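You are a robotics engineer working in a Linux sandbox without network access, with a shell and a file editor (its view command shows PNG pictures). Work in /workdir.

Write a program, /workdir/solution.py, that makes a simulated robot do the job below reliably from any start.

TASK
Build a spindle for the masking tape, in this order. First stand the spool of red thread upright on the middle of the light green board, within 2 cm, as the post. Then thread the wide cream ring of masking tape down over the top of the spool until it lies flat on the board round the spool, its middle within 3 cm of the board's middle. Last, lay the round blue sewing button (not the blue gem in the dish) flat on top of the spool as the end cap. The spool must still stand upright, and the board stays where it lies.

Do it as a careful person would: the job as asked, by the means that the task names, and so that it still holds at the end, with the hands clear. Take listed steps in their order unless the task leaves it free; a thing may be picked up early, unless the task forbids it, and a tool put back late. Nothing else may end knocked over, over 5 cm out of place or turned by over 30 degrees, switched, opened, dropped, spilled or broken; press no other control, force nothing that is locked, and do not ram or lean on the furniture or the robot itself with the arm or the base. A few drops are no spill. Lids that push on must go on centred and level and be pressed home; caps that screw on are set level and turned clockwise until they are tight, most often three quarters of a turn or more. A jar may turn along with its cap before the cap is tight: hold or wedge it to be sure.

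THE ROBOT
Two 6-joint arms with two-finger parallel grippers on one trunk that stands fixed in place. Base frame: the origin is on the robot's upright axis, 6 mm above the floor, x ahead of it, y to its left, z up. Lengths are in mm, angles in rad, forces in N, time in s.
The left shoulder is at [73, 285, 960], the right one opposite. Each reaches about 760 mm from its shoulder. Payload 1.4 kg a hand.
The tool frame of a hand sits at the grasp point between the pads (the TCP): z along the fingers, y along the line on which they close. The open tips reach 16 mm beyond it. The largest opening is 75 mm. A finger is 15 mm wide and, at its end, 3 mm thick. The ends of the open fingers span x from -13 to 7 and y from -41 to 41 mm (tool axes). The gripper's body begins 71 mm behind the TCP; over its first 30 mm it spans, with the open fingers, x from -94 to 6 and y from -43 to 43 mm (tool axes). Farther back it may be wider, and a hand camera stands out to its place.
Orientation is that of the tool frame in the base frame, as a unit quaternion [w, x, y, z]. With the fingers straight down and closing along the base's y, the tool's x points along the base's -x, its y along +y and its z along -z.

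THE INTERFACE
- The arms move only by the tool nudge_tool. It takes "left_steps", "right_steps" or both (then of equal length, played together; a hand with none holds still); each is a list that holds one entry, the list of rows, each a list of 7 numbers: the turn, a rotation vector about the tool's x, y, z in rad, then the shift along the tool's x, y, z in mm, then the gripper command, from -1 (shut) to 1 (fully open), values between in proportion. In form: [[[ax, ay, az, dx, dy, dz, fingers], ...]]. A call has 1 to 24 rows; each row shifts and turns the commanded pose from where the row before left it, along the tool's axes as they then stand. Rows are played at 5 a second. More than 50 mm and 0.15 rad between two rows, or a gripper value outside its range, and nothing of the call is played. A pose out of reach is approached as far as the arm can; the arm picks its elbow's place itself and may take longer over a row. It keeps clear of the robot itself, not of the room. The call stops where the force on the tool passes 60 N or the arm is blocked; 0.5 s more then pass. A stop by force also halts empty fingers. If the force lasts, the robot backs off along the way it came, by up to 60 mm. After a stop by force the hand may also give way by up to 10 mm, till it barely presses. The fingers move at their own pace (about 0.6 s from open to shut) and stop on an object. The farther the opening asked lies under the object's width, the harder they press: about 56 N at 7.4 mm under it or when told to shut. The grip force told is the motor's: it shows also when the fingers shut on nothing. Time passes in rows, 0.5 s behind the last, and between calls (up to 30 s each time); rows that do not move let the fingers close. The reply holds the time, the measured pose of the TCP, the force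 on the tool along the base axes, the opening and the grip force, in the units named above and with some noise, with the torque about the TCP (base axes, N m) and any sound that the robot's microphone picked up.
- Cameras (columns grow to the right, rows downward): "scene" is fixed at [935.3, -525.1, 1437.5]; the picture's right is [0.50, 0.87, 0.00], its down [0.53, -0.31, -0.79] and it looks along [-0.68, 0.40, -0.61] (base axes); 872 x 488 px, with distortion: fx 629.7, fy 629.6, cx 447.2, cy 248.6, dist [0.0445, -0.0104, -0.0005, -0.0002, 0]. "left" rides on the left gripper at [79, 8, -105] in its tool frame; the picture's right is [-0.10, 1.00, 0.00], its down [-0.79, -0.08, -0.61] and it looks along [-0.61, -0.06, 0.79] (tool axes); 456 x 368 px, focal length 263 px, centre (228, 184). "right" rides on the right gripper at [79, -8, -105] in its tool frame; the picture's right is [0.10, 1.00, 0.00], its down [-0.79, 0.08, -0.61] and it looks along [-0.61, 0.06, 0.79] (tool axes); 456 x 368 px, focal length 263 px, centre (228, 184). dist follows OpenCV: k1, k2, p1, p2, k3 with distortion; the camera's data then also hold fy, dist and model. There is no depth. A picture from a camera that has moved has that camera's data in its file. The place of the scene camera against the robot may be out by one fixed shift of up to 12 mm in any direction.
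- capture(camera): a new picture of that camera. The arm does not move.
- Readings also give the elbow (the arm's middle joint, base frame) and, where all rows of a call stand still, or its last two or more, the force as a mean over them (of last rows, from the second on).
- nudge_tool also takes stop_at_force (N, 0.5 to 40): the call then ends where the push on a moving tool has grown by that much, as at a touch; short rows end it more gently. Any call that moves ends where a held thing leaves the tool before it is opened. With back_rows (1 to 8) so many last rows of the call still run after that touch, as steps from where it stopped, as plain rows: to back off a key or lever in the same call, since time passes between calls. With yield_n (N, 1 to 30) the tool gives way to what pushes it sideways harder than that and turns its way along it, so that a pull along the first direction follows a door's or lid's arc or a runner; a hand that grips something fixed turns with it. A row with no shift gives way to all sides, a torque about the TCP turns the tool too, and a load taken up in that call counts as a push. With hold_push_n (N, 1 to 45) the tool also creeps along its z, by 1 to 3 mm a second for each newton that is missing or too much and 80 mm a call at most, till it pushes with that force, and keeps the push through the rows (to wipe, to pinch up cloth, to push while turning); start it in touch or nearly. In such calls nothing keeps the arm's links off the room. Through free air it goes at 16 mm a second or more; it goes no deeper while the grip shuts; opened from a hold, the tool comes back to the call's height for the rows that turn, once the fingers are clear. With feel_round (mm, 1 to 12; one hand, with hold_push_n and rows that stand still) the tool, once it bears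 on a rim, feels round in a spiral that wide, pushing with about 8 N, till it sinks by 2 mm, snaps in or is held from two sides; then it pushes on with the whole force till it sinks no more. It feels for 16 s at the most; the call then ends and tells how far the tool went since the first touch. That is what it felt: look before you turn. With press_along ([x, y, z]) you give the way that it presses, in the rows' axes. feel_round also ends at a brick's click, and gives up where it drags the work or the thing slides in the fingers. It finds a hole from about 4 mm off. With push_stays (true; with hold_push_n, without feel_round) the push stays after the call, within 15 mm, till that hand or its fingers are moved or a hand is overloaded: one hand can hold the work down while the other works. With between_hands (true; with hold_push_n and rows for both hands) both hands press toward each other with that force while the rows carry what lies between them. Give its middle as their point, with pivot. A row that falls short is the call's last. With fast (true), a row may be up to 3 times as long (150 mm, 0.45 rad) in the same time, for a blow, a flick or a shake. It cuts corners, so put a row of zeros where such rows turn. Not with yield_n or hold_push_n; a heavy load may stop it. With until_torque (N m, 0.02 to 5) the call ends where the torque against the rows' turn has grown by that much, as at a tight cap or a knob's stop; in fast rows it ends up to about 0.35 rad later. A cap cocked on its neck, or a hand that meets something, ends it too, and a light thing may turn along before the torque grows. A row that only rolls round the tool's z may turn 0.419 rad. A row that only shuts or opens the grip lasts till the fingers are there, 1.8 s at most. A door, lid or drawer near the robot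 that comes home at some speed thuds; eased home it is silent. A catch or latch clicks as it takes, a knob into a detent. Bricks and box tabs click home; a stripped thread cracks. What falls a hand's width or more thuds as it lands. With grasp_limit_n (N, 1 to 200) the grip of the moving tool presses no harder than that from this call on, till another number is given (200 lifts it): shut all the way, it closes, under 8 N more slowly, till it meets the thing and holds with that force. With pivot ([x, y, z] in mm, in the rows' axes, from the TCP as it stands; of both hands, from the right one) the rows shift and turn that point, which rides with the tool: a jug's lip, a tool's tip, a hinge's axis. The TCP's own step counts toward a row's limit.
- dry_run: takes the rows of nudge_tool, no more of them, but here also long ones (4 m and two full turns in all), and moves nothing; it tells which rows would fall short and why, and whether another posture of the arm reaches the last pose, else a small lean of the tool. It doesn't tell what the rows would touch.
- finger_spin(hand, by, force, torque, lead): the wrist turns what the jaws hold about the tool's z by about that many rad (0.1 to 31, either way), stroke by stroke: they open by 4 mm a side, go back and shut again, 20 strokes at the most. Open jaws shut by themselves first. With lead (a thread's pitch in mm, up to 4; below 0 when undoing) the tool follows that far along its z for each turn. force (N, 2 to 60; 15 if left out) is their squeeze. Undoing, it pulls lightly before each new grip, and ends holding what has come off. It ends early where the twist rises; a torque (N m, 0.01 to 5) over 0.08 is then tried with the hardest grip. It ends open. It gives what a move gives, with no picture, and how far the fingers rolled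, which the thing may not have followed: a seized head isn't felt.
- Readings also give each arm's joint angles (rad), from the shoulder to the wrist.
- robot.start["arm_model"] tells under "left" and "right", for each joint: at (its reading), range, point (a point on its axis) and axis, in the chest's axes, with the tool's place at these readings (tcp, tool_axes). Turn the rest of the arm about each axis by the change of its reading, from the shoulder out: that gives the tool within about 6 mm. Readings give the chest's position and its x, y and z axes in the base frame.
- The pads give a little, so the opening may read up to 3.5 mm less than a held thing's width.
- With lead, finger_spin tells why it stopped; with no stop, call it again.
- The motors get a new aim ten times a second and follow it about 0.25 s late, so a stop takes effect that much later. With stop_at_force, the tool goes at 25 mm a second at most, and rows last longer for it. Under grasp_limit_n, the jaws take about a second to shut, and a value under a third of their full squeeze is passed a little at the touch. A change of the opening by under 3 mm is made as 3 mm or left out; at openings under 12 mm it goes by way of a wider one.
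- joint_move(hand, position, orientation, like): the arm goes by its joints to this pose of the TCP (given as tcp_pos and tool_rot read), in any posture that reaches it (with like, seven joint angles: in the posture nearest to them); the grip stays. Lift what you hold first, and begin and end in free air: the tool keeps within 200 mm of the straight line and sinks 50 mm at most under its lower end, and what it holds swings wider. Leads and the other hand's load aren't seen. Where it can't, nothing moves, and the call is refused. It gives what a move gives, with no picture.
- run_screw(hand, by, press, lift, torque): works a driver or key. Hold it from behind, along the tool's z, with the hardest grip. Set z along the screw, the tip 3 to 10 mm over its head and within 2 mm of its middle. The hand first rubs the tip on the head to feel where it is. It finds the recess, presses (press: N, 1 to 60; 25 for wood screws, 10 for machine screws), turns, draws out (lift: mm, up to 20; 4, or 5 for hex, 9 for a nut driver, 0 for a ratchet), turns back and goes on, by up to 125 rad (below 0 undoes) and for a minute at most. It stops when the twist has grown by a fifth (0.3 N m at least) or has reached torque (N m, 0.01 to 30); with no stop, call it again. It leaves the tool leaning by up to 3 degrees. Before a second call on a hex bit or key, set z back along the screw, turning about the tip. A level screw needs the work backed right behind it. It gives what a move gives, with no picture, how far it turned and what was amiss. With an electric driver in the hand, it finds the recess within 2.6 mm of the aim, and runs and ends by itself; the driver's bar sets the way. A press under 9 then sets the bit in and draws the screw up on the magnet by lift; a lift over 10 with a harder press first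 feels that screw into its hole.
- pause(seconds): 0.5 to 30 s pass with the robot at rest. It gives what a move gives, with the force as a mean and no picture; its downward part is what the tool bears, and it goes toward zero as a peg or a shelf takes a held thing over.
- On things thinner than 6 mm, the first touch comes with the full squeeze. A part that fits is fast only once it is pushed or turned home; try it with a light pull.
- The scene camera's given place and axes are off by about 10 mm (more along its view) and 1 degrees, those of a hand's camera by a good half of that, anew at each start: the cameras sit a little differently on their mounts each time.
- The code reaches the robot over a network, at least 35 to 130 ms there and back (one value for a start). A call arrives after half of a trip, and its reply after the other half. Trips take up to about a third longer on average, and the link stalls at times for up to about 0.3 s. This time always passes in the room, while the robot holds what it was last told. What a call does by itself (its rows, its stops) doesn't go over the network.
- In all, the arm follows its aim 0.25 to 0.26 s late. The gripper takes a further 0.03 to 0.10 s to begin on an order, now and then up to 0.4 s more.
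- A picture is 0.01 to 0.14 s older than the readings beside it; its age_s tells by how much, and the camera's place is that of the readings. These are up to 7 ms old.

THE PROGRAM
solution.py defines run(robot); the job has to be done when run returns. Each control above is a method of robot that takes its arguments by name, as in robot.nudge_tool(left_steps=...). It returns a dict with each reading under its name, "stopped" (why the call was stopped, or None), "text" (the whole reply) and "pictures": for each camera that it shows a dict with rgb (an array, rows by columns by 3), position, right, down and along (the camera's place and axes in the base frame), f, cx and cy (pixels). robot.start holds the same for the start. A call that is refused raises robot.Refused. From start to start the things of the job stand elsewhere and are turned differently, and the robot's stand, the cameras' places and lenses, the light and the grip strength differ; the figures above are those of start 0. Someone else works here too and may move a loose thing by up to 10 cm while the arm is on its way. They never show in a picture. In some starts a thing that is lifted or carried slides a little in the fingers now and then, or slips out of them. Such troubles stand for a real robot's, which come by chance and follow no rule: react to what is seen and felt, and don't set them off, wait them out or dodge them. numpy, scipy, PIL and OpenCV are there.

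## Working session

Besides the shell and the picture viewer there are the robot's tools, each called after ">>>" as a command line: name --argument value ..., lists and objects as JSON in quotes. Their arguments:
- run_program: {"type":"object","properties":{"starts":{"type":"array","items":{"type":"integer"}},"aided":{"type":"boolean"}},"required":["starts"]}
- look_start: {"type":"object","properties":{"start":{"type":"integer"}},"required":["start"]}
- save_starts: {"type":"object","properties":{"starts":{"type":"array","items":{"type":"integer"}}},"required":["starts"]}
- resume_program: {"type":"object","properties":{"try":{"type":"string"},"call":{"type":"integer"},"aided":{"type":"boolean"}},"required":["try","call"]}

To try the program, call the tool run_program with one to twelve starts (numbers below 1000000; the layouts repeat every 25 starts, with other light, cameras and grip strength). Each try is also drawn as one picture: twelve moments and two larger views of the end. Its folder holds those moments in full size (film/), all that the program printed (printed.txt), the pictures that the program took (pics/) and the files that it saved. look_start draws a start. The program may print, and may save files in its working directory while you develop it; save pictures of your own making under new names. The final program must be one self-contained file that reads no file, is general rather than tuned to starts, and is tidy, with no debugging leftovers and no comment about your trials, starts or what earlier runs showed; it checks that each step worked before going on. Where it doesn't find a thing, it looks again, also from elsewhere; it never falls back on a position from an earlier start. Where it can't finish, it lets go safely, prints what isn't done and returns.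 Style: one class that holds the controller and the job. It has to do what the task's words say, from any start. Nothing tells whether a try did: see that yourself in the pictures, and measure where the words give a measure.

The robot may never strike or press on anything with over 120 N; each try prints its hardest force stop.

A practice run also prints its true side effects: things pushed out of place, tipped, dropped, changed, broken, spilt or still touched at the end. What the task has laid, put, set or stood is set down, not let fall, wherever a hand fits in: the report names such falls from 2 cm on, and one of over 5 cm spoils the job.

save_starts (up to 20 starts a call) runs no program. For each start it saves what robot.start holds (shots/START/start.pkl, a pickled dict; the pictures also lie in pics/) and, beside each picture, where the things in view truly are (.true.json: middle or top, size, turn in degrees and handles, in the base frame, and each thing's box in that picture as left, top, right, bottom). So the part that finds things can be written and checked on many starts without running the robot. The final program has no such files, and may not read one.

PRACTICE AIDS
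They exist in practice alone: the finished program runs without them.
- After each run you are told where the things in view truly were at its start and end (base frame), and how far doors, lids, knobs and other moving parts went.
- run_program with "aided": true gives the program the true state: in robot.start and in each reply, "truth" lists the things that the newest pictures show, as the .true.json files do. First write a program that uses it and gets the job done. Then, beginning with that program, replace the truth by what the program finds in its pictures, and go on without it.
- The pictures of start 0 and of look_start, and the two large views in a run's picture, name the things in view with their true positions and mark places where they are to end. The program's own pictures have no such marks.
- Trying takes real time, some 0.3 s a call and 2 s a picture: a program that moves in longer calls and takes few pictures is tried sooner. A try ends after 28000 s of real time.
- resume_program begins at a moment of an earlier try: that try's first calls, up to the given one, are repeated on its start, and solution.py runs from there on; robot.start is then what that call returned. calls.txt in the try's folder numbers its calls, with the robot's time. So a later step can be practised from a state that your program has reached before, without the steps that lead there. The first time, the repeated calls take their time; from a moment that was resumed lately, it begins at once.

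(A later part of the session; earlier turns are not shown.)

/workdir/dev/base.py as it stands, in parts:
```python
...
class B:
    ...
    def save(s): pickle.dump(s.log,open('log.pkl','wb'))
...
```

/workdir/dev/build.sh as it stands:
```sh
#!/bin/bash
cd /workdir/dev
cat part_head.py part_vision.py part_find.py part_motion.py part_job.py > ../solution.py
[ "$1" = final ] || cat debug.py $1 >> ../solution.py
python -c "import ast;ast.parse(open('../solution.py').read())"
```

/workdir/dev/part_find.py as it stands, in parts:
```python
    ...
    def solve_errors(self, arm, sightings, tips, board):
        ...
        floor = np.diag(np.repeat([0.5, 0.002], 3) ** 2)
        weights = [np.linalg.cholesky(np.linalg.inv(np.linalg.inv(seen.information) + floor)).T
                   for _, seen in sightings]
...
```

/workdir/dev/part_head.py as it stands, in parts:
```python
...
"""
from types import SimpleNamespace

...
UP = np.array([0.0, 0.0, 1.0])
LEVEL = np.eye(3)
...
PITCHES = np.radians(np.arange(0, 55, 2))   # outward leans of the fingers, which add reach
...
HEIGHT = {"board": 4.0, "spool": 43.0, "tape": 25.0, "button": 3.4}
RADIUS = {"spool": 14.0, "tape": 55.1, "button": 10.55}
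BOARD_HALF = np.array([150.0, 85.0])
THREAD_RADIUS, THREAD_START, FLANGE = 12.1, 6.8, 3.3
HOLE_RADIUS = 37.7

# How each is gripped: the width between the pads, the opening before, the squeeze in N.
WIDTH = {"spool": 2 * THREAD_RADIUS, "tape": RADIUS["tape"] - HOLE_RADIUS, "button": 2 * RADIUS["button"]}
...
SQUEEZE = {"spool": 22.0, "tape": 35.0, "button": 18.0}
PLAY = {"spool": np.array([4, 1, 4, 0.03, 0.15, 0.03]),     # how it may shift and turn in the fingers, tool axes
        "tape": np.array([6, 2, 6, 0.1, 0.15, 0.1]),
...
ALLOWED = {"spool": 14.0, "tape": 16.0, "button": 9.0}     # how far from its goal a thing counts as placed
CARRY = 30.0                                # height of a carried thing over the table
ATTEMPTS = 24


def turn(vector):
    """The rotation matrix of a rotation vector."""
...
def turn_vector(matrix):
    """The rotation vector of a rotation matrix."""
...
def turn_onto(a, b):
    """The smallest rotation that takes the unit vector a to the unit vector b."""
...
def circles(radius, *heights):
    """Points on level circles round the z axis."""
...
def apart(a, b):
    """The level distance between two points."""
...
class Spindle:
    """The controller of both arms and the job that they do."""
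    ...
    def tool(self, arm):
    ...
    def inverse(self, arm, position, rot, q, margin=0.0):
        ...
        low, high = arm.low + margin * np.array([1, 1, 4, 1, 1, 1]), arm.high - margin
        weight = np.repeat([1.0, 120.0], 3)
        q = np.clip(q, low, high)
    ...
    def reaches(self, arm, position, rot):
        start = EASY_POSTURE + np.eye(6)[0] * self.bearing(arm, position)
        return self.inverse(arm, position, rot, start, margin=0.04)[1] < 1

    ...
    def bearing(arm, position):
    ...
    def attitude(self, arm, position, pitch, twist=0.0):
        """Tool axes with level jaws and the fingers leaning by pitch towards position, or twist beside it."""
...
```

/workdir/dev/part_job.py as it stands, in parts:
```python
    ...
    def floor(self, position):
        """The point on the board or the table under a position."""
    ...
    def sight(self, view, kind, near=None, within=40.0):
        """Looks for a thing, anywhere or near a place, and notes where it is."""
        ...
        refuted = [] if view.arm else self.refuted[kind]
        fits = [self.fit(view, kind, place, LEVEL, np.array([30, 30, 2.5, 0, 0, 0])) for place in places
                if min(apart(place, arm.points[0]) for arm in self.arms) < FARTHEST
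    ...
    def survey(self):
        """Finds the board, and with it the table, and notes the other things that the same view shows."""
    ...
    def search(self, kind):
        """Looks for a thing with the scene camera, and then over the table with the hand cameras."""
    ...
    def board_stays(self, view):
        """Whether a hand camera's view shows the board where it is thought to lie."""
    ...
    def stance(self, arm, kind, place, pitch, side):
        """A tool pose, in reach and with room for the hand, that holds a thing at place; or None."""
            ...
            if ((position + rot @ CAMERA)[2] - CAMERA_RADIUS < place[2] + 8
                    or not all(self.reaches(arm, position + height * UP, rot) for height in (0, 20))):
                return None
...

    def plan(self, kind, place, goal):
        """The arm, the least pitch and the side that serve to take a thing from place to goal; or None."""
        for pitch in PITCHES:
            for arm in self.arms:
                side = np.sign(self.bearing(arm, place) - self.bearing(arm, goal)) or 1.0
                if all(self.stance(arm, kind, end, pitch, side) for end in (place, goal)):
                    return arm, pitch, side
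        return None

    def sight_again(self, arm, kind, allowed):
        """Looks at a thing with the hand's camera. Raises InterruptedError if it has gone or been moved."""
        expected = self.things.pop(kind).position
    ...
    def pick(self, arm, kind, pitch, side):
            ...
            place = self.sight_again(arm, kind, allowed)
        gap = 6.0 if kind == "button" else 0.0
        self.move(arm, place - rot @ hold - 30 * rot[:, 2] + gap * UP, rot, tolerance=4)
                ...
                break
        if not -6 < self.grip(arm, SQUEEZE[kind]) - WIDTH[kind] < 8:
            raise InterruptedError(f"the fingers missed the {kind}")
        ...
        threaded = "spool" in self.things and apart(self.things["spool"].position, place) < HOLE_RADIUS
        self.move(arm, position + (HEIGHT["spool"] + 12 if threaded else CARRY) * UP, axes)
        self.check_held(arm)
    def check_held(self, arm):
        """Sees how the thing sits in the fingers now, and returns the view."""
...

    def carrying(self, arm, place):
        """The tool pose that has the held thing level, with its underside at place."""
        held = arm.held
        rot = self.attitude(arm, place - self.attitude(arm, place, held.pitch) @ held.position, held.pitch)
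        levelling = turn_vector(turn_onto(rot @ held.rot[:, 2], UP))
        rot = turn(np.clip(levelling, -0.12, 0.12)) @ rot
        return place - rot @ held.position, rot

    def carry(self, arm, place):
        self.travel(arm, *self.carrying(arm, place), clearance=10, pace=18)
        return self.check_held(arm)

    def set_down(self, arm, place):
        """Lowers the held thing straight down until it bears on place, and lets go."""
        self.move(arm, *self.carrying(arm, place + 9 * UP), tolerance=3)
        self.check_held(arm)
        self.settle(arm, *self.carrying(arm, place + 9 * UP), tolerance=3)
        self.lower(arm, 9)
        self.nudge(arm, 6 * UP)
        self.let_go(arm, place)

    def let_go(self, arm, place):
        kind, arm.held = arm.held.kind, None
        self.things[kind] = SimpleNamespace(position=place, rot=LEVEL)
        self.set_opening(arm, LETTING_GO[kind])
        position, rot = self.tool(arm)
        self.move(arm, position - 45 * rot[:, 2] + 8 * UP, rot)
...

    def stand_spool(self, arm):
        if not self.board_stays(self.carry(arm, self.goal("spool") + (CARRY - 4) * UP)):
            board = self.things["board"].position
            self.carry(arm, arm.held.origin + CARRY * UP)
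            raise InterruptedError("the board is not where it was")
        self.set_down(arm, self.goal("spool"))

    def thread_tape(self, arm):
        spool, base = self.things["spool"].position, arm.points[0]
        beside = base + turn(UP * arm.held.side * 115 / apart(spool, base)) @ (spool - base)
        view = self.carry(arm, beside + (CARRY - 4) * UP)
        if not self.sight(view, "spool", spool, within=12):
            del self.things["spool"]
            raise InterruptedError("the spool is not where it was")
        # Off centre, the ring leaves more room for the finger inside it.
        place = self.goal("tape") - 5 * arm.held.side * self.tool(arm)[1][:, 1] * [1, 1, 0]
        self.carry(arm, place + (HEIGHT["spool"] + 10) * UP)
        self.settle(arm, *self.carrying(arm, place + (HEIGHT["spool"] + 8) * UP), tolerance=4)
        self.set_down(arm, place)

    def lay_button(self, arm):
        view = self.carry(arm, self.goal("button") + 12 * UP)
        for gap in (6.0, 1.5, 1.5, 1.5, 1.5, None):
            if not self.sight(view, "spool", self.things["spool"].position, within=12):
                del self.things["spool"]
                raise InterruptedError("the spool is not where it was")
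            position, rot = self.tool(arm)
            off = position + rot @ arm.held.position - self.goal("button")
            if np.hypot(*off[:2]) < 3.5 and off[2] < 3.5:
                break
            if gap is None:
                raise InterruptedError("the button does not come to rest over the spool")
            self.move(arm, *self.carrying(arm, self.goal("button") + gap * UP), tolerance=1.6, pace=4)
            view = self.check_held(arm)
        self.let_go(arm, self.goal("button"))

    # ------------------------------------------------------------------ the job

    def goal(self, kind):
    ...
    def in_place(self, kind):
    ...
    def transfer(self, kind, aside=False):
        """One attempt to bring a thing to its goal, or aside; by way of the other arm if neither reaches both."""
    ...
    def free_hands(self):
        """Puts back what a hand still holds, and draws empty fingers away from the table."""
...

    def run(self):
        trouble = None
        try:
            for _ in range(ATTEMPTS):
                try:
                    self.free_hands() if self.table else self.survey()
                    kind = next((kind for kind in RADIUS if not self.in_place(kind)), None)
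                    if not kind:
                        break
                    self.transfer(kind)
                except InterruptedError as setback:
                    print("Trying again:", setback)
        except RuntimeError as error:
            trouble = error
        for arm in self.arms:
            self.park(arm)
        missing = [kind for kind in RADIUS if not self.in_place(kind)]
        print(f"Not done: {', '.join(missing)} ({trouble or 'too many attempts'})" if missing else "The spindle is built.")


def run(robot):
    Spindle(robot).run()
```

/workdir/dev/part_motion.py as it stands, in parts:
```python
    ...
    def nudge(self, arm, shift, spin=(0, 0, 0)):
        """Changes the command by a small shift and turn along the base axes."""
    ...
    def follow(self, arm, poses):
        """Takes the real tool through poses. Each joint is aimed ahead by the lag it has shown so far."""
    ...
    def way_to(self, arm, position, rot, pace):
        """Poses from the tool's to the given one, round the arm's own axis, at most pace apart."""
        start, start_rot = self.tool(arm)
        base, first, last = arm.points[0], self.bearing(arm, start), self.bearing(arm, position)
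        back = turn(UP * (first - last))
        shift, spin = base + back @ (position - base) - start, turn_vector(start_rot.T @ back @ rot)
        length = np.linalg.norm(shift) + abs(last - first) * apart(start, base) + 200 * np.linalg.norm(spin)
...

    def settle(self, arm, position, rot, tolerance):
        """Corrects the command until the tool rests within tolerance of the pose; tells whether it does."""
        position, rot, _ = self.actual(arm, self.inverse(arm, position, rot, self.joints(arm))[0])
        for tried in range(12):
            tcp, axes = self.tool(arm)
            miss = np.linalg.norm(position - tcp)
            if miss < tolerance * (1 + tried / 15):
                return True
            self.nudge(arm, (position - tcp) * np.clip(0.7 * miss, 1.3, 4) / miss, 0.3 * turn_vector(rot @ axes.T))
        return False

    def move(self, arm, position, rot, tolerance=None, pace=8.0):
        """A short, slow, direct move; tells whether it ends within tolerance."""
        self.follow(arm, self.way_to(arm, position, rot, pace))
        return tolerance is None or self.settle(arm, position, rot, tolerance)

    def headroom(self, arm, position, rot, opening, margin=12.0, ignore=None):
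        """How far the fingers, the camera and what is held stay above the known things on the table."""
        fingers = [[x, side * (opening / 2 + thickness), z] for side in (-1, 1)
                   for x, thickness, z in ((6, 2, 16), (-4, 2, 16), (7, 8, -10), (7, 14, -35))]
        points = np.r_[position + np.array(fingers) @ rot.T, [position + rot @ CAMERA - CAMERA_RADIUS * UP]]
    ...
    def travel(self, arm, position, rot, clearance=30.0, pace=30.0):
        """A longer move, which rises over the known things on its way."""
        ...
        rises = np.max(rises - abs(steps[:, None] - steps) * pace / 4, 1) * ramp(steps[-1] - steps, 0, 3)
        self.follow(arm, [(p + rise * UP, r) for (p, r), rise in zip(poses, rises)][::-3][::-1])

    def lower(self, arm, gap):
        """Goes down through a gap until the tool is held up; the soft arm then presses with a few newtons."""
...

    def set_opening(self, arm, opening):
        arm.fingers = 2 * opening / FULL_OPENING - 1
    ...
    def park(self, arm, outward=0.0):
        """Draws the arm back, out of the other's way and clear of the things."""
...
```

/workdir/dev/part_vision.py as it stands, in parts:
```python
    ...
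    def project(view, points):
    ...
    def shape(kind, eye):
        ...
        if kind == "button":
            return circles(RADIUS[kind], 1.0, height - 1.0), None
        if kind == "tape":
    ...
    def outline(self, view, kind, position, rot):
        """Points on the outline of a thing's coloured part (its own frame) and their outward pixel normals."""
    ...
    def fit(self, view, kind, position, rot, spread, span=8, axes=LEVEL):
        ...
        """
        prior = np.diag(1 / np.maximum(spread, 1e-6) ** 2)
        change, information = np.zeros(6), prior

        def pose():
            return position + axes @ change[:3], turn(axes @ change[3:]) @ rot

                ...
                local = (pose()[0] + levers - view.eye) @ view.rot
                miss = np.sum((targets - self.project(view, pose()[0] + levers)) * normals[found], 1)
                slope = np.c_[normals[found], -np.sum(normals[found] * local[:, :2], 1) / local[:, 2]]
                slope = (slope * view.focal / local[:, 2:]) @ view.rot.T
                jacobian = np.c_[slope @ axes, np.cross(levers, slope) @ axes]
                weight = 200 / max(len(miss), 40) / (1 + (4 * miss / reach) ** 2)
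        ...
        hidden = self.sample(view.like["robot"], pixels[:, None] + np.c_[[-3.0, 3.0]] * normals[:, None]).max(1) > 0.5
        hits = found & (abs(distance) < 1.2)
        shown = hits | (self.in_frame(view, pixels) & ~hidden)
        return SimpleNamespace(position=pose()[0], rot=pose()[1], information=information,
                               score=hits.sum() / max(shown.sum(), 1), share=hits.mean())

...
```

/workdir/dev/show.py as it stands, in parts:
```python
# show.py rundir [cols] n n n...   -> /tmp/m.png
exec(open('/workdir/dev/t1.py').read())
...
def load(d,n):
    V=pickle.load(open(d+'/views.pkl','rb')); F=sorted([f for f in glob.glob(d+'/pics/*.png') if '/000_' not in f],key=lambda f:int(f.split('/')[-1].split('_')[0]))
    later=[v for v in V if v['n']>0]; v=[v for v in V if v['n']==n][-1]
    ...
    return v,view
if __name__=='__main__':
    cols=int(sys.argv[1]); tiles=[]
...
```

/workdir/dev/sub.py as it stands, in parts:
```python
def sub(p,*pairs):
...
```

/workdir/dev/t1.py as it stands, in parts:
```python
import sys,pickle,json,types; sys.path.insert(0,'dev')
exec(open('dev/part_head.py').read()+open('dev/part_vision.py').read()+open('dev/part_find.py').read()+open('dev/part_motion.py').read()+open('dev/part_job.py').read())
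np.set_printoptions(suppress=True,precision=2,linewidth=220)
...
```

```bash
cd /workdir; cp -r dev /tmp/dev_ctx2; python - <<'EOF'
exec(open('dev/sub.py').read())
sub('vision',
'''        prior = np.diag(1 / np.maximum(spread, 1e-6) ** 2)
        change, information = np.zeros(6), prior
''','''        prior = np.diag(1 / np.maximum(np.r_[spread, EDGE_BLEED], 1e-6) ** 2)
        change, information = np.zeros(7), prior
''',
'turn(axes @ change[3:]) @ rot','turn(axes @ change[3:6]) @ rot',
'''                miss = np.sum((targets - self.project(view, pose()[0] + levers)) * normals[found], 1)
''','''                miss = np.sum((targets - self.project(view, pose()[0] + levers)) * normals[found], 1) - change[6]
''',
'np.cross(levers, slope) @ axes]','np.cross(levers, slope) @ axes, np.ones(len(miss))]',
'hits = found & (abs(distance) < 1.2)','hits = found & (abs(distance - change[6]) < 1.2)',
'''information=information,
''','''covariance=np.linalg.inv(information)[:6, :6], bleed=change[6],
''')
sub('find','np.linalg.inv(np.linalg.inv(seen.information) + floor)','np.linalg.inv(seen.covariance + floor)')
sub('head','''HOLE_RADIUS = 37.7
''','''HOLE_RADIUS = 37.7
EDGE_BLEED = 0.5                            # by how many pixels a colour may spread beyond its thing's edge
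''')
EOF
cat > dev/v1.py <<'EOF'
exec(open('/workdir/dev/show.py').read().split("if __name__")[0])
import re,collections
res=collections.defaultdict(list)
for d in sorted(glob.glob('runs/008_*')):
    lines=open(d+'/trace.txt').read().split('\n'); truth={}
    for l in lines:
        m=re.search(r'look -> view(\d+) (.*)',l)
        if m: truth[int(m[1])]={k:(np.array(v.split(),float),int(t)) for k,v,t in re.findall(r'(\w+)\[(.*?)\] t(\d+)',m[2])}
    for l in lines:
        m=re.search(r'sight\(view(\d+), (\w+), \[(.*?)\].* -> <',l)
        if not m: continue
        n,k=int(m[1]),m[2]; v,view=load(d,n); t,tilt=truth[n][k]
        if tilt>3 or not v['arm']: continue
        row=[]
        for EDGE_BLEED,zs in ((1e-3,2.5),(0.5,2.5),(0.5,1.0),(0.5,30)):
            f=S.fit(view,k,t+[2,2,0],LEVEL,np.array([30,30,zs,0,0,0]))
            if not f: break
            u=t-view.eye; u[2]=0; u/=np.linalg.norm(u); e=f.position-t
            row.append([e@u,e@np.cross(UP,u),e[2],f.bleed])
        else:
            on=abs(t[2]-v['table']-4)<2; res[k,on].append(row)
            if len(sys.argv)>1: print(d[-6:],n,k,'%.0f'%np.linalg.norm(t-view.eye),np.round(np.ravel(row),1))
for k,r in sorted(res.items()):
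    r=np.array(r); print(k,len(r)); print(' mean',r.mean(0).ravel()); print(' sd  ',r.std(0).ravel())
EOF
python dev/v1.py
```

```text
('button', np.False_) 81
 mean [-4.74  0.19  1.59  0.    5.32  0.12 -2.01  0.7   1.61  0.21 -0.67  0.5   8.22  0.12 -3.53  0.84]
 sd   [5.29 1.85 1.54 0.   4.28 1.96 1.51 0.6  2.03 1.87 0.56 0.45 4.87 1.99 1.99 0.62]
('spool', np.False_) 20
 mean [-1.55  0.16 -1.52 -0.   -3.33  0.15 -0.5  -0.26 -3.62  0.13 -0.44 -0.33 -5.73  0.18  5.18 -0.32]
 sd   [ 5.13  2.42  3.59  0.    5.72  2.4   3.04  0.27  6.07  2.39  1.66  0.57  9.23  2.38 20.43  0.22]
('spool', np.True_) 40
 mean [-0.52  0.28  1.27 -0.   -0.48  0.28  1.62 -0.03  0.68  0.28  0.4   0.12 -3.07  0.29  4.83 -0.35]
 sd   [2.42 2.03 1.95 0.   2.15 2.03 0.96 0.2  2.31 2.06 0.29 0.24 3.89 1.98 3.01 0.27]
('tape', np.False_) 21
 mean [-2.74 -1.02  0.92  0.   -2.67 -1.02  0.89  0.17 -2.62 -1.03  0.8   0.18 -2.69 -1.02  0.91  0.17]
 sd   [4.68 2.27 2.28 0.   4.7  2.27 2.23 0.16 4.72 2.28 2.05 0.16 4.69 2.27 2.26 0.17]
('tape', np.True_) 14
 mean [-1.75 -0.13  2.43  0.   -1.69 -0.13  2.31  0.15 -1.54 -0.12  2.09  0.16 -1.72 -0.13  2.35  0.15]
 sd   [1.13 1.27 1.21 0.   1.08 1.27 1.27 0.09 1.13 1.27 1.14 0.08 1.07 1.27 1.29 0.09]
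```

```bash
cd /workdir; cat > dev/v2.py <<'EOF'
exec(open('/workdir/dev/show.py').read().split("if __name__")[0])
import re
def truths(d):
    truth={}
    for l in open(d+'/trace.txt'):
        m=re.search(r'look -> view(\d+) (.*)',l)
        if m: truth[int(m[1])]={k:(np.array(v.split(),float),int(t)) for k,v,t in re.findall(r'(\w+)\[(.*?)\] t(\d+)',m[2])}
    return truth
if __name__=='__main__':
  tiles=[]
  for a in sys.argv[1:]:
    d,n,k=a.split(':'); d='runs/'+d; n=int(n); v,view=load(d,n); t=truths(d)[n][k][0]
    f=S.fit(view,k,t,LEVEL,np.array([30,30,.01,0,0,0])); print(a,f.position-t,f.bleed)
    c=S.project(view,f.position+UP*HEIGHT[k]/2).astype(int); r=30 if k=='button' else 48; sc=480//(2*r)
    raw=np.array(Image.open(sorted([x for x in glob.glob(d+'/pics/*.png') if '/000_' not in x],key=lambda f:int(f.split('/')[-1].split('_')[0]))[[w['n'] for w in pickle.load(open(d+'/views.pkl','rb')) if w['n']>0].index(n)]).convert('RGB'))
    im=cv2.resize(raw,None,fx=sc,fy=sc,interpolation=cv2.INTER_CUBIC); draw(S,view,k,f,im,sc,(255,255,0))
    tiles.append(im[(c[1]-r)*sc:(c[1]+r)*sc,(c[0]-r)*sc:(c[0]+r)*sc])
  while len(tiles)%3: tiles.append(tiles[0]*0)
  Image.fromarray(np.vstack([np.hstack(tiles[i:i+3]) for i in range(0,len(tiles),3)])).save('/tmp/m.png')
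EOF
python dev/v2.py 008_start9:92:button 008_start9:126:button 008_start3:94:button 008_start3:21:spool 008_start3:40:spool 008_start6:37:spool
```

```text
008_start9:92:button [-3.25 -1.72 -0.  ] 0.31919028693319357
008_start9:126:button [-2.06 -1.93 -0.  ] 0.7661692565047583
008_start3:94:button [ 0.59  4.25 -0.  ] 0.0873725531518075
008_start3:21:spool [-6.62 -0.52  0.  ] 0.2668830707901076
008_start3:40:spool [-0.89  3.13  0.  ] 0.35559344711855145
008_start6:37:spool [4.21 7.83 0.  ] 0.5619264856530867
```

View /tmp/m.png

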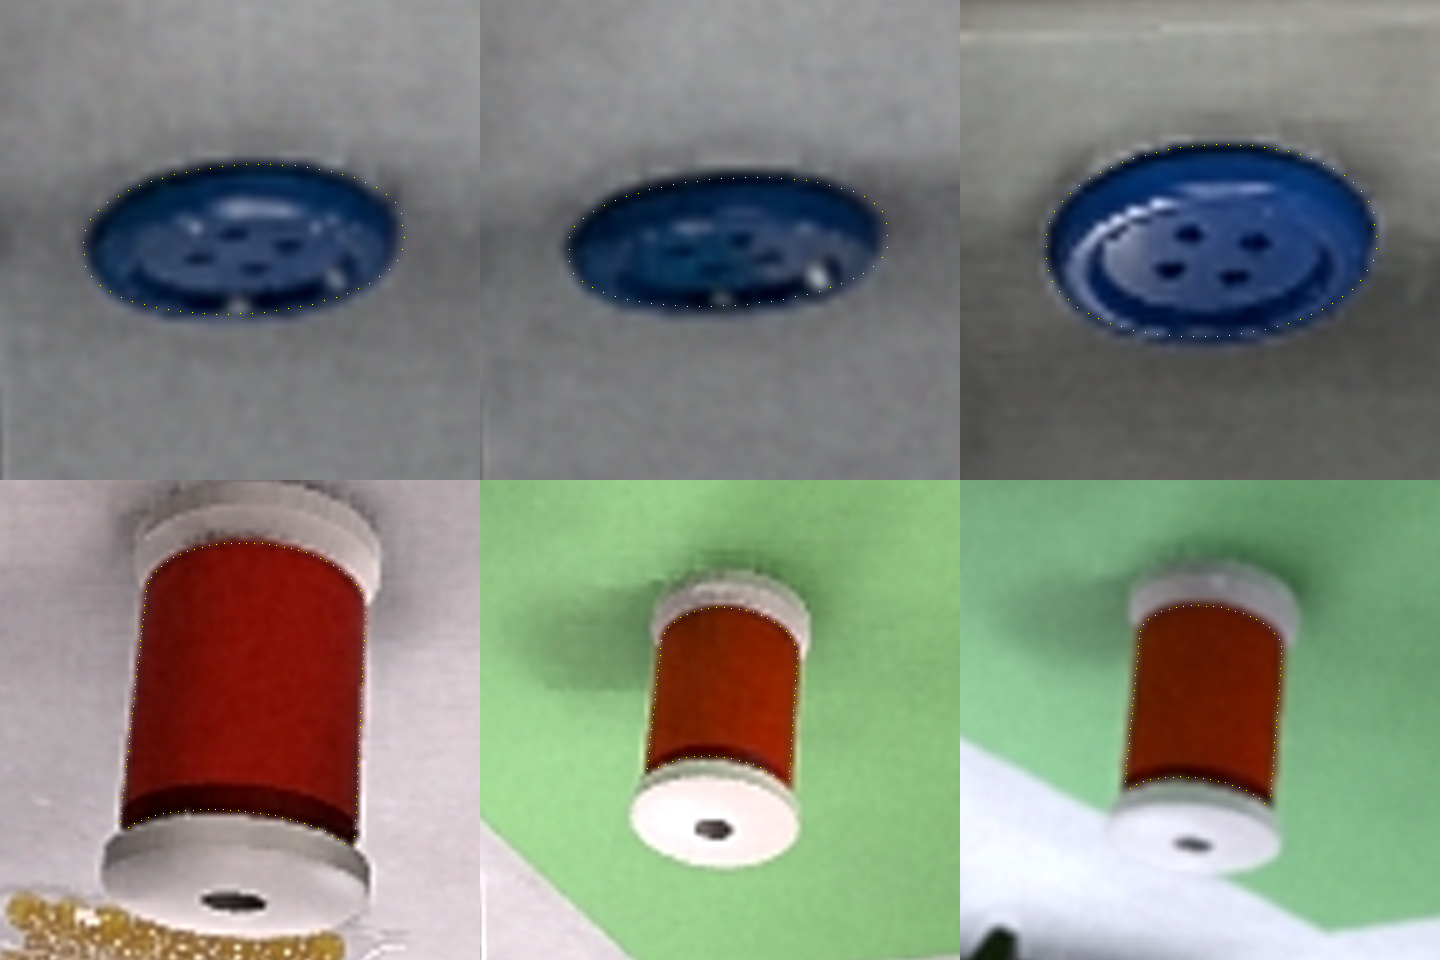

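```bash
cd /workdir; cat > dev/v3.py <<'EOF'
exec(open('/workdir/dev/v2.py').read().split("if __name__")[0])
data={'button':[],'spool':[],'tape':[]}
for d in sorted(glob.glob('runs/008_*'))+sorted(glob.glob('runs/007_*')):
    T=truths(d); seen=set()
    for l in open(d+'/trace.txt'):
        m=re.search(r'sight\(view(\d+), (\w+), \[(.*?)\].* -> <',l)
        if not m or int(m[1]) not in T: continue
        n,k=int(m[1]),m[2]; t,tilt=T[n][k]
        if tilt>1 or (k=='button' and n>140 and 'start9' in d): continue
        v,view=load(d,n)
        if v['arm']: data[k].append((view,t,d[-6:],n))
def ev(k,zs=30):
    r=[]
    for view,t,d,n in data[k]:
        f=S.fit(view,k,t,LEVEL,np.array([30,30,zs,0,0,0]))
        if not f or f.score<.7: continue
        pts,nr=S.outline(view,k,f.position,f.rot); px=S.project(view,f.position+pts@f.rot.T); dist,found=S.edges(view,k,px,nr,2)
        r.append([f.position[2]-t[2],f.bleed,np.sqrt(np.mean(np.clip(dist[found]-f.bleed,-.8,.8)**2))])
    r=np.array(r); return 'n %d dz %.2f+-%.2f bleed %.2f+-%.2f rms %.3f'%(len(r),np.median(r[:,0]),r[:,0].std(),np.median(r[:,1]),r[:,1].std(),r[:,2].mean())
old=Spindle.shape
for R,lo,hi,ins in ((10.55,1,2.4,None),(10.55,.5,2.9,None),(10.4,.3,3.1,None),(10.5,0,3.4,None),(10.55,1,2.4,.8),(10.55,.7,2.7,.6),(10.55,1,2.4,.4),(10.55,1.4,2.0,.5)):
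    Spindle.shape=staticmethod(lambda kind,eye:(circles(R,lo,hi) if ins is None else np.r_[circles(R,lo,hi),circles(R-ins,0,3.4)],None))
    print('button',R,lo,hi,ins,ev('button'),'|',ev('button',.01))
Spindle.shape=staticmethod(old)
for THREAD_RADIUS,THREAD_START,FLANGE in ((12.1,6.8,3.3),(12.3,6.8,3.3),(12.3,6.5,3.3),(12.5,6.5,3.3),(12.3,6.2,3.3),(12.3,6.5,2.8),(12.3,6.5,3.8)):
    print('spool',THREAD_RADIUS,THREAD_START,FLANGE,ev('spool'),'|',ev('spool',.01))
for RADIUS['tape'],HOLE_RADIUS,HEIGHT['tape'] in ((55.1,37.7,25),(55.6,38,25),(55.6,38,24),(55.6,38,26),(56,38.5,25),(55.6,38.5,25)):
    print('tape',RADIUS['tape'],HOLE_RADIUS,HEIGHT['tape'],ev('tape'),'|',ev('tape',.01))
EOF
python dev/v3.py; python - <<'EOF'
import json,glob
for t in json.load(open(glob.glob('/workdir/shots/0/pics/*scene.true.json')[0])):
    print(t) if isinstance(t,dict) and t['name'] in ('thread spool','button','masking tape') else None
EOF
```

```text
Traceback (most recent call last):
  File "/workdir/dev/v3.py", line 1, in <module>
    exec(open('/workdir/dev/v2.py').read().split("if __name__")[0])
    ~~~~^^^^^^^^^^^^^^^^^^^^^^^^^^^^^^^^^^^^^^^^^^^^^^^^^^^^^^^^^^^
  File "<string>", line 1
    exec(open('/workdir/dev/show.py').read().split("
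                                                   ^
SyntaxError: unterminated string literal (detected at line 1)
```

```bash
cd /workdir; sed -i '1s/.*/import sys; sys.path.insert(0,"dev"); from v2 import */' dev/v3.py; sed -i '1s/.*/__n=__name__; __name__="x"; exec(open("\/workdir\/dev\/show.py").read()); __name__=__n/' dev/v2.py; sed -i '1s/.*/__name__="x"; exec(open("\/workdir\/dev\/v2.py").read())/' dev/v3.py; python dev/v3.py; ls shots/0/pics; python - <<'EOF'
import json,glob
print(open(glob.glob('/workdir/shots/0/pics/*scene*true.json')[0]).read()[:1500])
EOF
```

```text
button 10.55 1 2.4 None n 27 dz -0.91+-2.07 bleed 0.12+-0.53 rms 0.256 | n 27 dz -0.00+-0.00 bleed 0.06+-0.27 rms 0.291
button 10.55 0.5 2.9 None n 27 dz -1.81+-1.88 bleed -0.09+-0.26 rms 0.274 | n 27 dz -0.00+-0.00 bleed -0.28+-0.19 rms 0.285
button 10.4 0.3 3.1 None n 27 dz -0.63+-2.38 bleed -0.14+-0.23 rms 0.300 | n 27 dz -0.00+-0.00 bleed -0.33+-0.22 rms 0.304
button 10.5 0 3.4 None n 27 dz -3.32+-3.37 bleed -0.33+-0.27 rms 0.338 | n 27 dz -0.00+-0.00 bleed -0.73+-0.29 rms 0.334
button 10.55 1 2.4 0.8 n 27 dz 0.16+-1.76 bleed -0.20+-0.21 rms 0.231 | n 27 dz 0.00+-0.00 bleed -0.10+-0.20 rms 0.239
button 10.55 0.7 2.7 0.6 n 27 dz -0.74+-2.07 bleed -0.21+-0.22 rms 0.253 | n 27 dz -0.00+-0.00 bleed -0.26+-0.21 rms 0.253
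button 10.55 1 2.4 0.4 n 27 dz 0.15+-2.56 bleed -0.35+-0.29 rms 0.268 | n 27 dz 0.00+-0.00 bleed -0.39+-0.25 rms 0.277
button 10.55 1.4 2.0 0.5 n 27 dz 0.93+-2.79 bleed -0.39+-0.30 rms 0.261 | n 27 dz 0.00+-0.00 bleed -0.30+-0.26 rms 0.276
spool 12.1 6.8 3.3 n 59 dz 5.10+-4.23 bleed -0.36+-0.25 rms 0.259 | n 57 dz 0.00+-0.00 bleed 0.07+-0.49 rms 0.280
spool 12.3 6.8 3.3 n 59 dz 3.41+-3.89 bleed -0.38+-0.28 rms 0.268 | n 57 dz 0.00+-0.00 bleed -0.03+-0.51 rms 0.282
spool 12.3 6.5 3.3 n 58 dz 3.07+-3.63 bleed -0.38+-0.23 rms 0.256 | n 56 dz 0.00+-0.00 bleed -0.16+-0.34 rms 0.273
spool 12.5 6.5 3.3 n 59 dz 1.42+-3.76 bleed -0.38+-0.27 rms 0.263 | n 56 dz 0.00+-0.00 bleed -0.28+-0.36 rms 0.265
spool 12.3 6.2 3.3 n 58 dz 1.64+-4.14 bleed -0.35+-0.38 rms 0.287 | n 56 dz 0.00+-0.00 bleed -0.30+-0.33 rms 0.310
spool 12.3 6.5 2.8 n 59 dz 3.14+-4.24 bleed -0.38+-0.30 rms 0.261 | n 56 dz 0.00+-0.00 bleed -0.17+-0.35 rms 0.278
spool 12.3 6.5 3.8 n 59 dz 2.36+-3.91 bleed -0.32+-0.24 rms 0.259 | n 56 dz 0.00+-0.00 bleed -0.13+-0.34 rms 0.267
tape 55.1 37.7 25 n 35 dz 1.09+-2.06 bleed 0.16+-0.14 rms 0.374 | n 25 dz 0.00+-0.00 bleed 0.23+-0.19 rms 0.478
tape 55.6 38 25 n 35 dz -0.02+-1.87 bleed 0.14+-0.14 rms 0.373 | n 28 dz -0.00+-0.00 bleed 0.16+-0.17 rms 0.449
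tape 55.6 38 24 n 35 dz 1.23+-1.85 bleed 0.22+-0.16 rms 0.411 | n 22 dz 0.00+-0.00 bleed 0.43+-0.22 rms 0.497
tape 55.6 38 26 n 35 dz -1.23+-1.88 bleed 0.07+-0.14 rms 0.390 | n 23 dz -0.00+-0.00 bleed -0.01+-0.26 rms 0.470
tape 56 38.5 25 n 35 dz -0.62+-1.79 bleed 0.27+-0.17 rms 0.393 | n 29 dz -0.00+-0.00 bleed 0.18+-0.21 rms 0.476
tape 55.6 38.5 25 n 35 dz -0.30+-1.80 bleed 0.43+-0.22 rms 0.414 | n 27 dz -0.00+-0.00 bleed 0.38+-0.19 rms 0.462
000_left.json
000_left.png
000_left.true.json
000_right.json
000_right.png
000_right.true.json
000_scene.json
000_scene.png
000_scene.true.json
{"time_s": 0.0, "things": [{"name": "thread spool", "centre": [489.0, -284.0, 795.0], "size": [28.0, 28.0, 43.0], "yaw": -103.0, "tilt": 0, "foot_top_z": [774.0, 817.0], "box": [433, 377, 455, 415]}, {"name": "small green backdrop board", "centre": [415.0, -32.0, 776.0], "size": [300.0, 170.0, 4.0], "yaw": 91.0, "tilt": 0, "foot_top_z": [774.0, 778.0], "box": [452, 246, 676, 383]}, {"name": "masking tape", "centre": [388.0, -383.0, 786.0], "size": [112.0, 112.0, 25.0], "yaw": -162.0, "tilt": 0, "foot_top_z": [774.0, 799.0], "box": [300, 340, 386, 418]}, {"name": "button", "centre": [399.0, 258.0, 776.0], "size": [22.0, 21.0, 4.0], "yaw": -50.0, "tilt": 0, "foot_top_z": [774.0, 778.0], "box": [686, 239, 699, 248]}, {"name": "spoon", "centre": [635.0, -27.0, 783.0], "size": [189.0, 39.0, 18.0], "yaw": -86.0, "tilt": 0, "foot_top_z": [774.0, 792.0], "handles": [[633.0, -1.0, 782.0]], "box": [617, 372, 722, 440]}]}
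```

```bash
cd /workdir; python - <<'EOF'
exec(open('dev/sub.py').read())
sub('head',
'RADIUS = {"spool": 14.0, "tape": 55.1, "button": 10.55}','RADIUS = {"spool": 14.0, "tape": 55.6, "button": 10.55}',
'12.1, 6.8, 3.3','12.5, 6.5, 3.3',
'HOLE_RADIUS = 37.7\n','HOLE_RADIUS = 38.0\n',
'''EDGE_BLEED = 0.5 ''','''LEVEL_SPREAD = {"spool": 0.7, "tape": 2.5, "button": 0.5}   # how far a sighting may leave its expected level
EDGE_BLEED = 0.5 ''',
'''PLAY = {''','''AIM = {"spool": (4, 5, 4), "tape": (4, 5, 3), "button": (2, 5, 0.8)}    # allowed miss: ahead, across, in height
LEAN = {"spool": 0.17, "tape": 0.01, "button": 0.15}        # how far it may lean in the hand without being righted
PLAY = {''',
'''CARRY = 30.0                                # height of a carried thing over the table
''','''CARRY = 30.0                                # height of a carried thing over the table
OVER_SPOOL = HEIGHT["spool"] + 14
''',
'weight = np.repeat([1.0, 120.0], 3)','weight = np.repeat([1.0, 30.0], 3)',
'margin=0.04)[1] < 1','margin=0.04)[1] < 0.25',
'from types import SimpleNamespace','from itertools import islice\nfrom types import SimpleNamespace')
sub('vision',
'return circles(RADIUS[kind], 1.0, height - 1.0), None','return np.r_[circles(RADIUS[kind], 1.0, height - 1.0), circles(RADIUS[kind] - 0.8, 0, height)], None',
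'(abs(distance - change[6]) < 1.2)','(abs(distance - np.clip(change[6], -EDGE_BLEED, EDGE_BLEED)) < 1.1)')
s=open('dev/part_motion.py').read()
a=s.index('    def settle('); b=s.index('    def move(')
s=s[:a]+'''    def settle(self, arm, position, rot, tolerance):
        """Corrects the command until the tool rests within tolerance of the pose.

        Raises InterruptedError if the tool stays far off, before the soft arm presses hard.
        """
        pushed = np.zeros(3)
        for tried in range(12):
            tcp, axes = self.tool(arm)
            miss = np.linalg.norm(position - tcp)
            if miss < tolerance * (1 + tried / 15):
                return
            if np.linalg.norm(pushed) > 30:
                break
            shift = (position - tcp) * np.clip(0.7 * miss, 1.3, 4) / miss
            self.nudge(arm, shift, 0.3 * turn_vector(rot @ axes.T))
            pushed += shift
        if np.linalg.norm(position - self.tool(arm)[0]) > tolerance + 5:
            raise InterruptedError(f"something holds the {arm.name} hand back")

'''+s[b:]
a=s.index('    def lower('); b=s.index('    def set_opening(')
s=s[:a]+'''    def lower(self, arm, height):
        """Takes the tool down until it is held up, near this height; the soft arm then presses with a few newtons.

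        Friction alone can stall it for a while, so a stall well above that height has to last longer to count.
        """
        position, rot = self.tool(arm)
        self.move(arm, np.r_[position[:2], min(height, position[2]) - 1], rot, pace=4)
        heights = [self.tool(arm)[0][2]]
        while heights[-1] > height - 12 and len(heights) < 14:
            self.nudge(arm, -3 * UP)
            heights.append(self.tool(arm)[0][2])
            patience = 2 if heights[-1] < height + 1.5 else 5
            if len(heights) > patience and heights[-1 - patience] - heights[-1] < 1.2:
                return
        raise InterruptedError("nothing was there to touch")

'''+s[b:]
open('dev/part_motion.py','w').write(s)
sub('motion',
'''        """A short, slow, direct move; tells whether it ends within tolerance."""
        self.follow(arm, self.way_to(arm, position, rot, pace))
        return tolerance is None or self.settle(arm, position, rot, tolerance)
''','''        """A short, slow, direct move."""
        self.follow(arm, self.way_to(arm, position, rot, pace))
        if tolerance:
            self.settle(arm, position, rot, tolerance)
''',
'''        self.follow(arm, [(p + rise * UP, r) for (p, r), rise in zip(poses, rises)][::-3][::-1])
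''','''        start, start_rot = self.tool(arm)
        lift = [(start + rise * UP, start_rot) for rise in np.arange(rises[0], 3, -pace / 2)[::-1]]
        self.follow(arm, lift + [(p + rise * UP, r) for (p, r), rise in zip(poses, rises)][::-3][::-1])
''')
s=open('dev/part_job.py').read()
def rep(start,end,new):
    global s
    a=s.index(start); b=s.index(end); s=s[:a]+new+s[b:]
rep('    def plan(','    def sight_again(','''    def plan(self, kind, place, goal):
        """The arm, pitch and side that take a thing from place to goal most steeply, with reach to spare; or None."""
        options = []
        for arm in self.arms:
            side = np.sign(self.bearing(arm, place) - self.bearing(arm, goal)) or 1.0
            serving = (pitch for pitch in PITCHES
                       if all(self.stance(arm, kind, end, pitch, side) for end in (place, goal)))
            options += [(arm, pitch, side) for pitch in list(islice(serving, 3))[-1:]]
        return min(options, key=lambda option: option[1], default=None)

''')
rep('        gap = 6.0 if kind == "button" else 0.0','        if not -6 < self.grip','''        self.move(arm, place - rot @ hold - 30 * rot[:, 2] + 6 * UP, rot, tolerance=4)
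        if kind == "button":                # so thin that the fingertips have to rest on what it lies on
            self.move(arm, place - rot @ hold + 6 * UP, rot, tolerance=2.5)
            self.lower(arm, (place - rot @ hold)[2])
            position, axes = self.tool(arm)
            self.things[kind].position[2] = (position + axes @ hold)[2]
        else:
            self.move(arm, place - rot @ hold, rot, tolerance=2.5)
        level = self.things[kind].position[2]
        for tried in range(5):
            place = self.things[kind].position = np.r_[self.sight_again(arm, kind, 12)[:2], level]
            position, axes = self.tool(arm)
            off = place - position - axes @ hold
            if np.all(abs(off @ np.c_[np.cross(axes[:, 1], UP), axes[:, 1], UP]) < np.add(AIM[kind], tried / 4)):
                break
            self.settle(arm, position + off - 0.5 * UP, axes, 0.75 * AIM[kind][0])
        else:
            raise InterruptedError(f"the fingers do not come to rest beside the {kind}")
''')
rep('    def carrying(','    def let_go(','''    def carrying(self, arm, place):
        """The tool pose that has the held thing level enough, with its underside at place."""
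        held = arm.held
        rot = self.attitude(arm, place - self.attitude(arm, place, held.pitch) @ held.position, held.pitch)
        levelling = turn_vector(turn_onto(rot @ held.rot[:, 2], UP))
        lean = np.linalg.norm(levelling) + 1e-9
        for angle in np.linspace(np.clip(lean - LEAN[held.kind], 0, 0.25), 0, 4):
            axes = turn(levelling * angle / lean) @ rot
            if self.reaches(arm, place - axes @ held.position, axes):
                break
        return place - axes @ held.position, axes

    def carry(self, arm, place):
        self.travel(arm, *self.carrying(arm, place), clearance=16, pace=18)
        return self.check_held(arm)

    def set_down(self, arm, place):
        """Lowers the held thing straight down until it bears on place, and lets go."""
        self.move(arm, *self.carrying(arm, place + 10 * UP), tolerance=4)
        self.check_held(arm)
        self.settle(arm, *self.carrying(arm, place + 10 * UP), tolerance=3)
        self.lower(arm, self.carrying(arm, place)[0][2])
        self.nudge(arm, 6 * UP)
        self.let_go(arm, place)

''')
rep('    def stand_spool(','    # ------------------------------------------------------------------ the job','''    def stand_spool(self, arm):
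        if not self.board_stays(self.carry(arm, self.goal("spool") + (CARRY - 4) * UP)):
            del self.things["board"]
            raise InterruptedError("the board is not where it was")
        self.set_down(arm, self.goal("spool"))

    def check_spool(self, view):
        """Notes where exactly the spool stands. Raises InterruptedError if it is not there any more."""
        if not self.sight(view, "spool", self.floor(self.things.pop("spool").position), within=12):
            raise InterruptedError("the spool is not where it was")

    def thread_tape(self, arm):
        spool, base = self.things["spool"].position, arm.points[0]
        beside = base + turn(UP * arm.held.side * 115 / apart(spool, base)) @ (spool - base)
        self.check_spool(self.carry(arm, beside + (CARRY - 4) * UP))
        self.move(arm, *self.carrying(arm, beside + OVER_SPOOL * UP), tolerance=4)
        # Off centre, the ring leaves more room for the finger inside it.
        place = self.goal("tape") - 5 * arm.held.side * self.tool(arm)[1][:, 1] * [1, 1, 0]
        self.move(arm, *self.carrying(arm, place + OVER_SPOOL * UP), tolerance=5, pace=14)
        self.set_down(arm, place)

    def lay_button(self, arm):
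        view = self.carry(arm, self.goal("button") + 16 * UP)
        for gap in (7.0, 2.5, 2.5, 2.5, 2.5, 2.5):
            self.check_spool(view)
            position, rot = self.tool(arm)
            off = position + rot @ arm.held.position - self.goal("button")
            if np.hypot(*off[:2]) < 3.5 and off[2] < 4.5:
                return self.let_go(arm, self.goal("button"))
            self.move(arm, *self.carrying(arm, self.goal("button") + gap * UP), tolerance=1.8, pace=4)
            view = self.check_held(arm)
        raise InterruptedError("the button does not come to rest over the spool")

''')
rep('    def run(self):','def run(robot):','''    def run(self):
        trouble = None
        try:
            for _ in range(ATTEMPTS):
                try:
                    if self.table:
                        self.free_hands()
                    if "board" not in self.things:
                        self.survey()
                    kind = next((kind for kind in RADIUS if not self.in_place(kind)), None)
                    if not kind:
                        break
                    self.transfer(kind)
                except InterruptedError as setback:
                    print("Trying again:", setback)
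        except RuntimeError as error:
            trouble = error
        for arm in self.arms:
            self.park(arm)
        missing = [kind for kind in RADIUS if not self.in_place(kind)]
        print(f"Not done: {', '.join(missing)} ({trouble or 'too many attempts'})" if missing else "The spindle is built.")


''')
open('dev/part_job.py','w').write(s)
sub('job',
'np.array([30, 30, 2.5, 0, 0, 0])','np.array([30, 30, LEVEL_SPREAD[kind], 0, 0, 0])',
'for height in (0, 20))):','for height in (0, OVER_SPOOL if kind == "tape" else 20))):',
'(HEIGHT["spool"] + 12 if threaded else CARRY)','(OVER_SPOOL if threaded else CARRY)')
EOF
dev/build.sh; python - <<'EOF'
exec(open('/workdir/dev/t1.py').read())
import time
for s in (0,4,6,9,14):
    st=pickle.load(open(f'/workdir/shots/{s}/start.pkl','rb')); S=mk(st)
    S.robot.capture=lambda camera:{'pictures':st['pictures']}
    S.survey(); g=S.goal('spool'); t=time.time()
    print(s,[(k,)+(lambda p:p and (p[0].name,round(np.degrees(p[1]))))(S.plan(k,S.things[k].position,g+43*UP*(k=='button'))) for k in RADIUS if k in S.things and not S.things.update() ],time.time()-t)
EOF
```

```text
0 [('spool', 'right', 4), ('tape', 'right', 4), ('button', 'left', 8)] 1.0284159183502197
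4 [('spool', 'right', 52), ('tape', 'right', 18), ('button', 'left', 4)] 1.3473854064941406
6 [('spool', 'right', 52), ('tape', 'right', 52), ('button', 'left', 34)] 1.8645110130310059
9 [('spool', 'right', 36), ('tape', 'right', 38), ('button', 'left', 40)] 1.575021743774414
14 [('spool', 'right', 46), ('tape', 'right', 36), ('button', 'left', 26)] 1.5622761249542236
```

```bash
cd /workdir; python - <<'EOF'
exec(open('dev/sub.py').read())
sub('job','''            options += [(arm, pitch, side) for pitch in list(islice(serving, 3))[-1:]]
''','''            pitches = list(islice(serving, 5))
            if pitches:
                options.append((arm, np.median(pitches), side))
''')
EOF
dev/build.sh; cat summ.py
```

```text
import json,sys,pickle,glob
import numpy as np
from PIL import Image
for s in sorted(int(p.split('/')[1]) for p in glob.glob('shots/*')):
    d={}
    for c in ['scene','left','right']:
        for t in json.load(open(f'shots/{s}/pics/000_{c}.true.json'))['things']:
            d.setdefault(t['name'],(t,[]))[1].append(c[0])
    st=pickle.load(open(f'shots/{s}/start.pkl','rb'))
    print(s,st['left_tcp_pos'],st['right_tcp_pos'],st['pictures']['scene']['position'],st['chest position'])
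    for n,(t,c) in d.items(): print('    ',n,t['centre'],t['size'],t['yaw'],t['tilt'],t['foot_top_z'],c)
```

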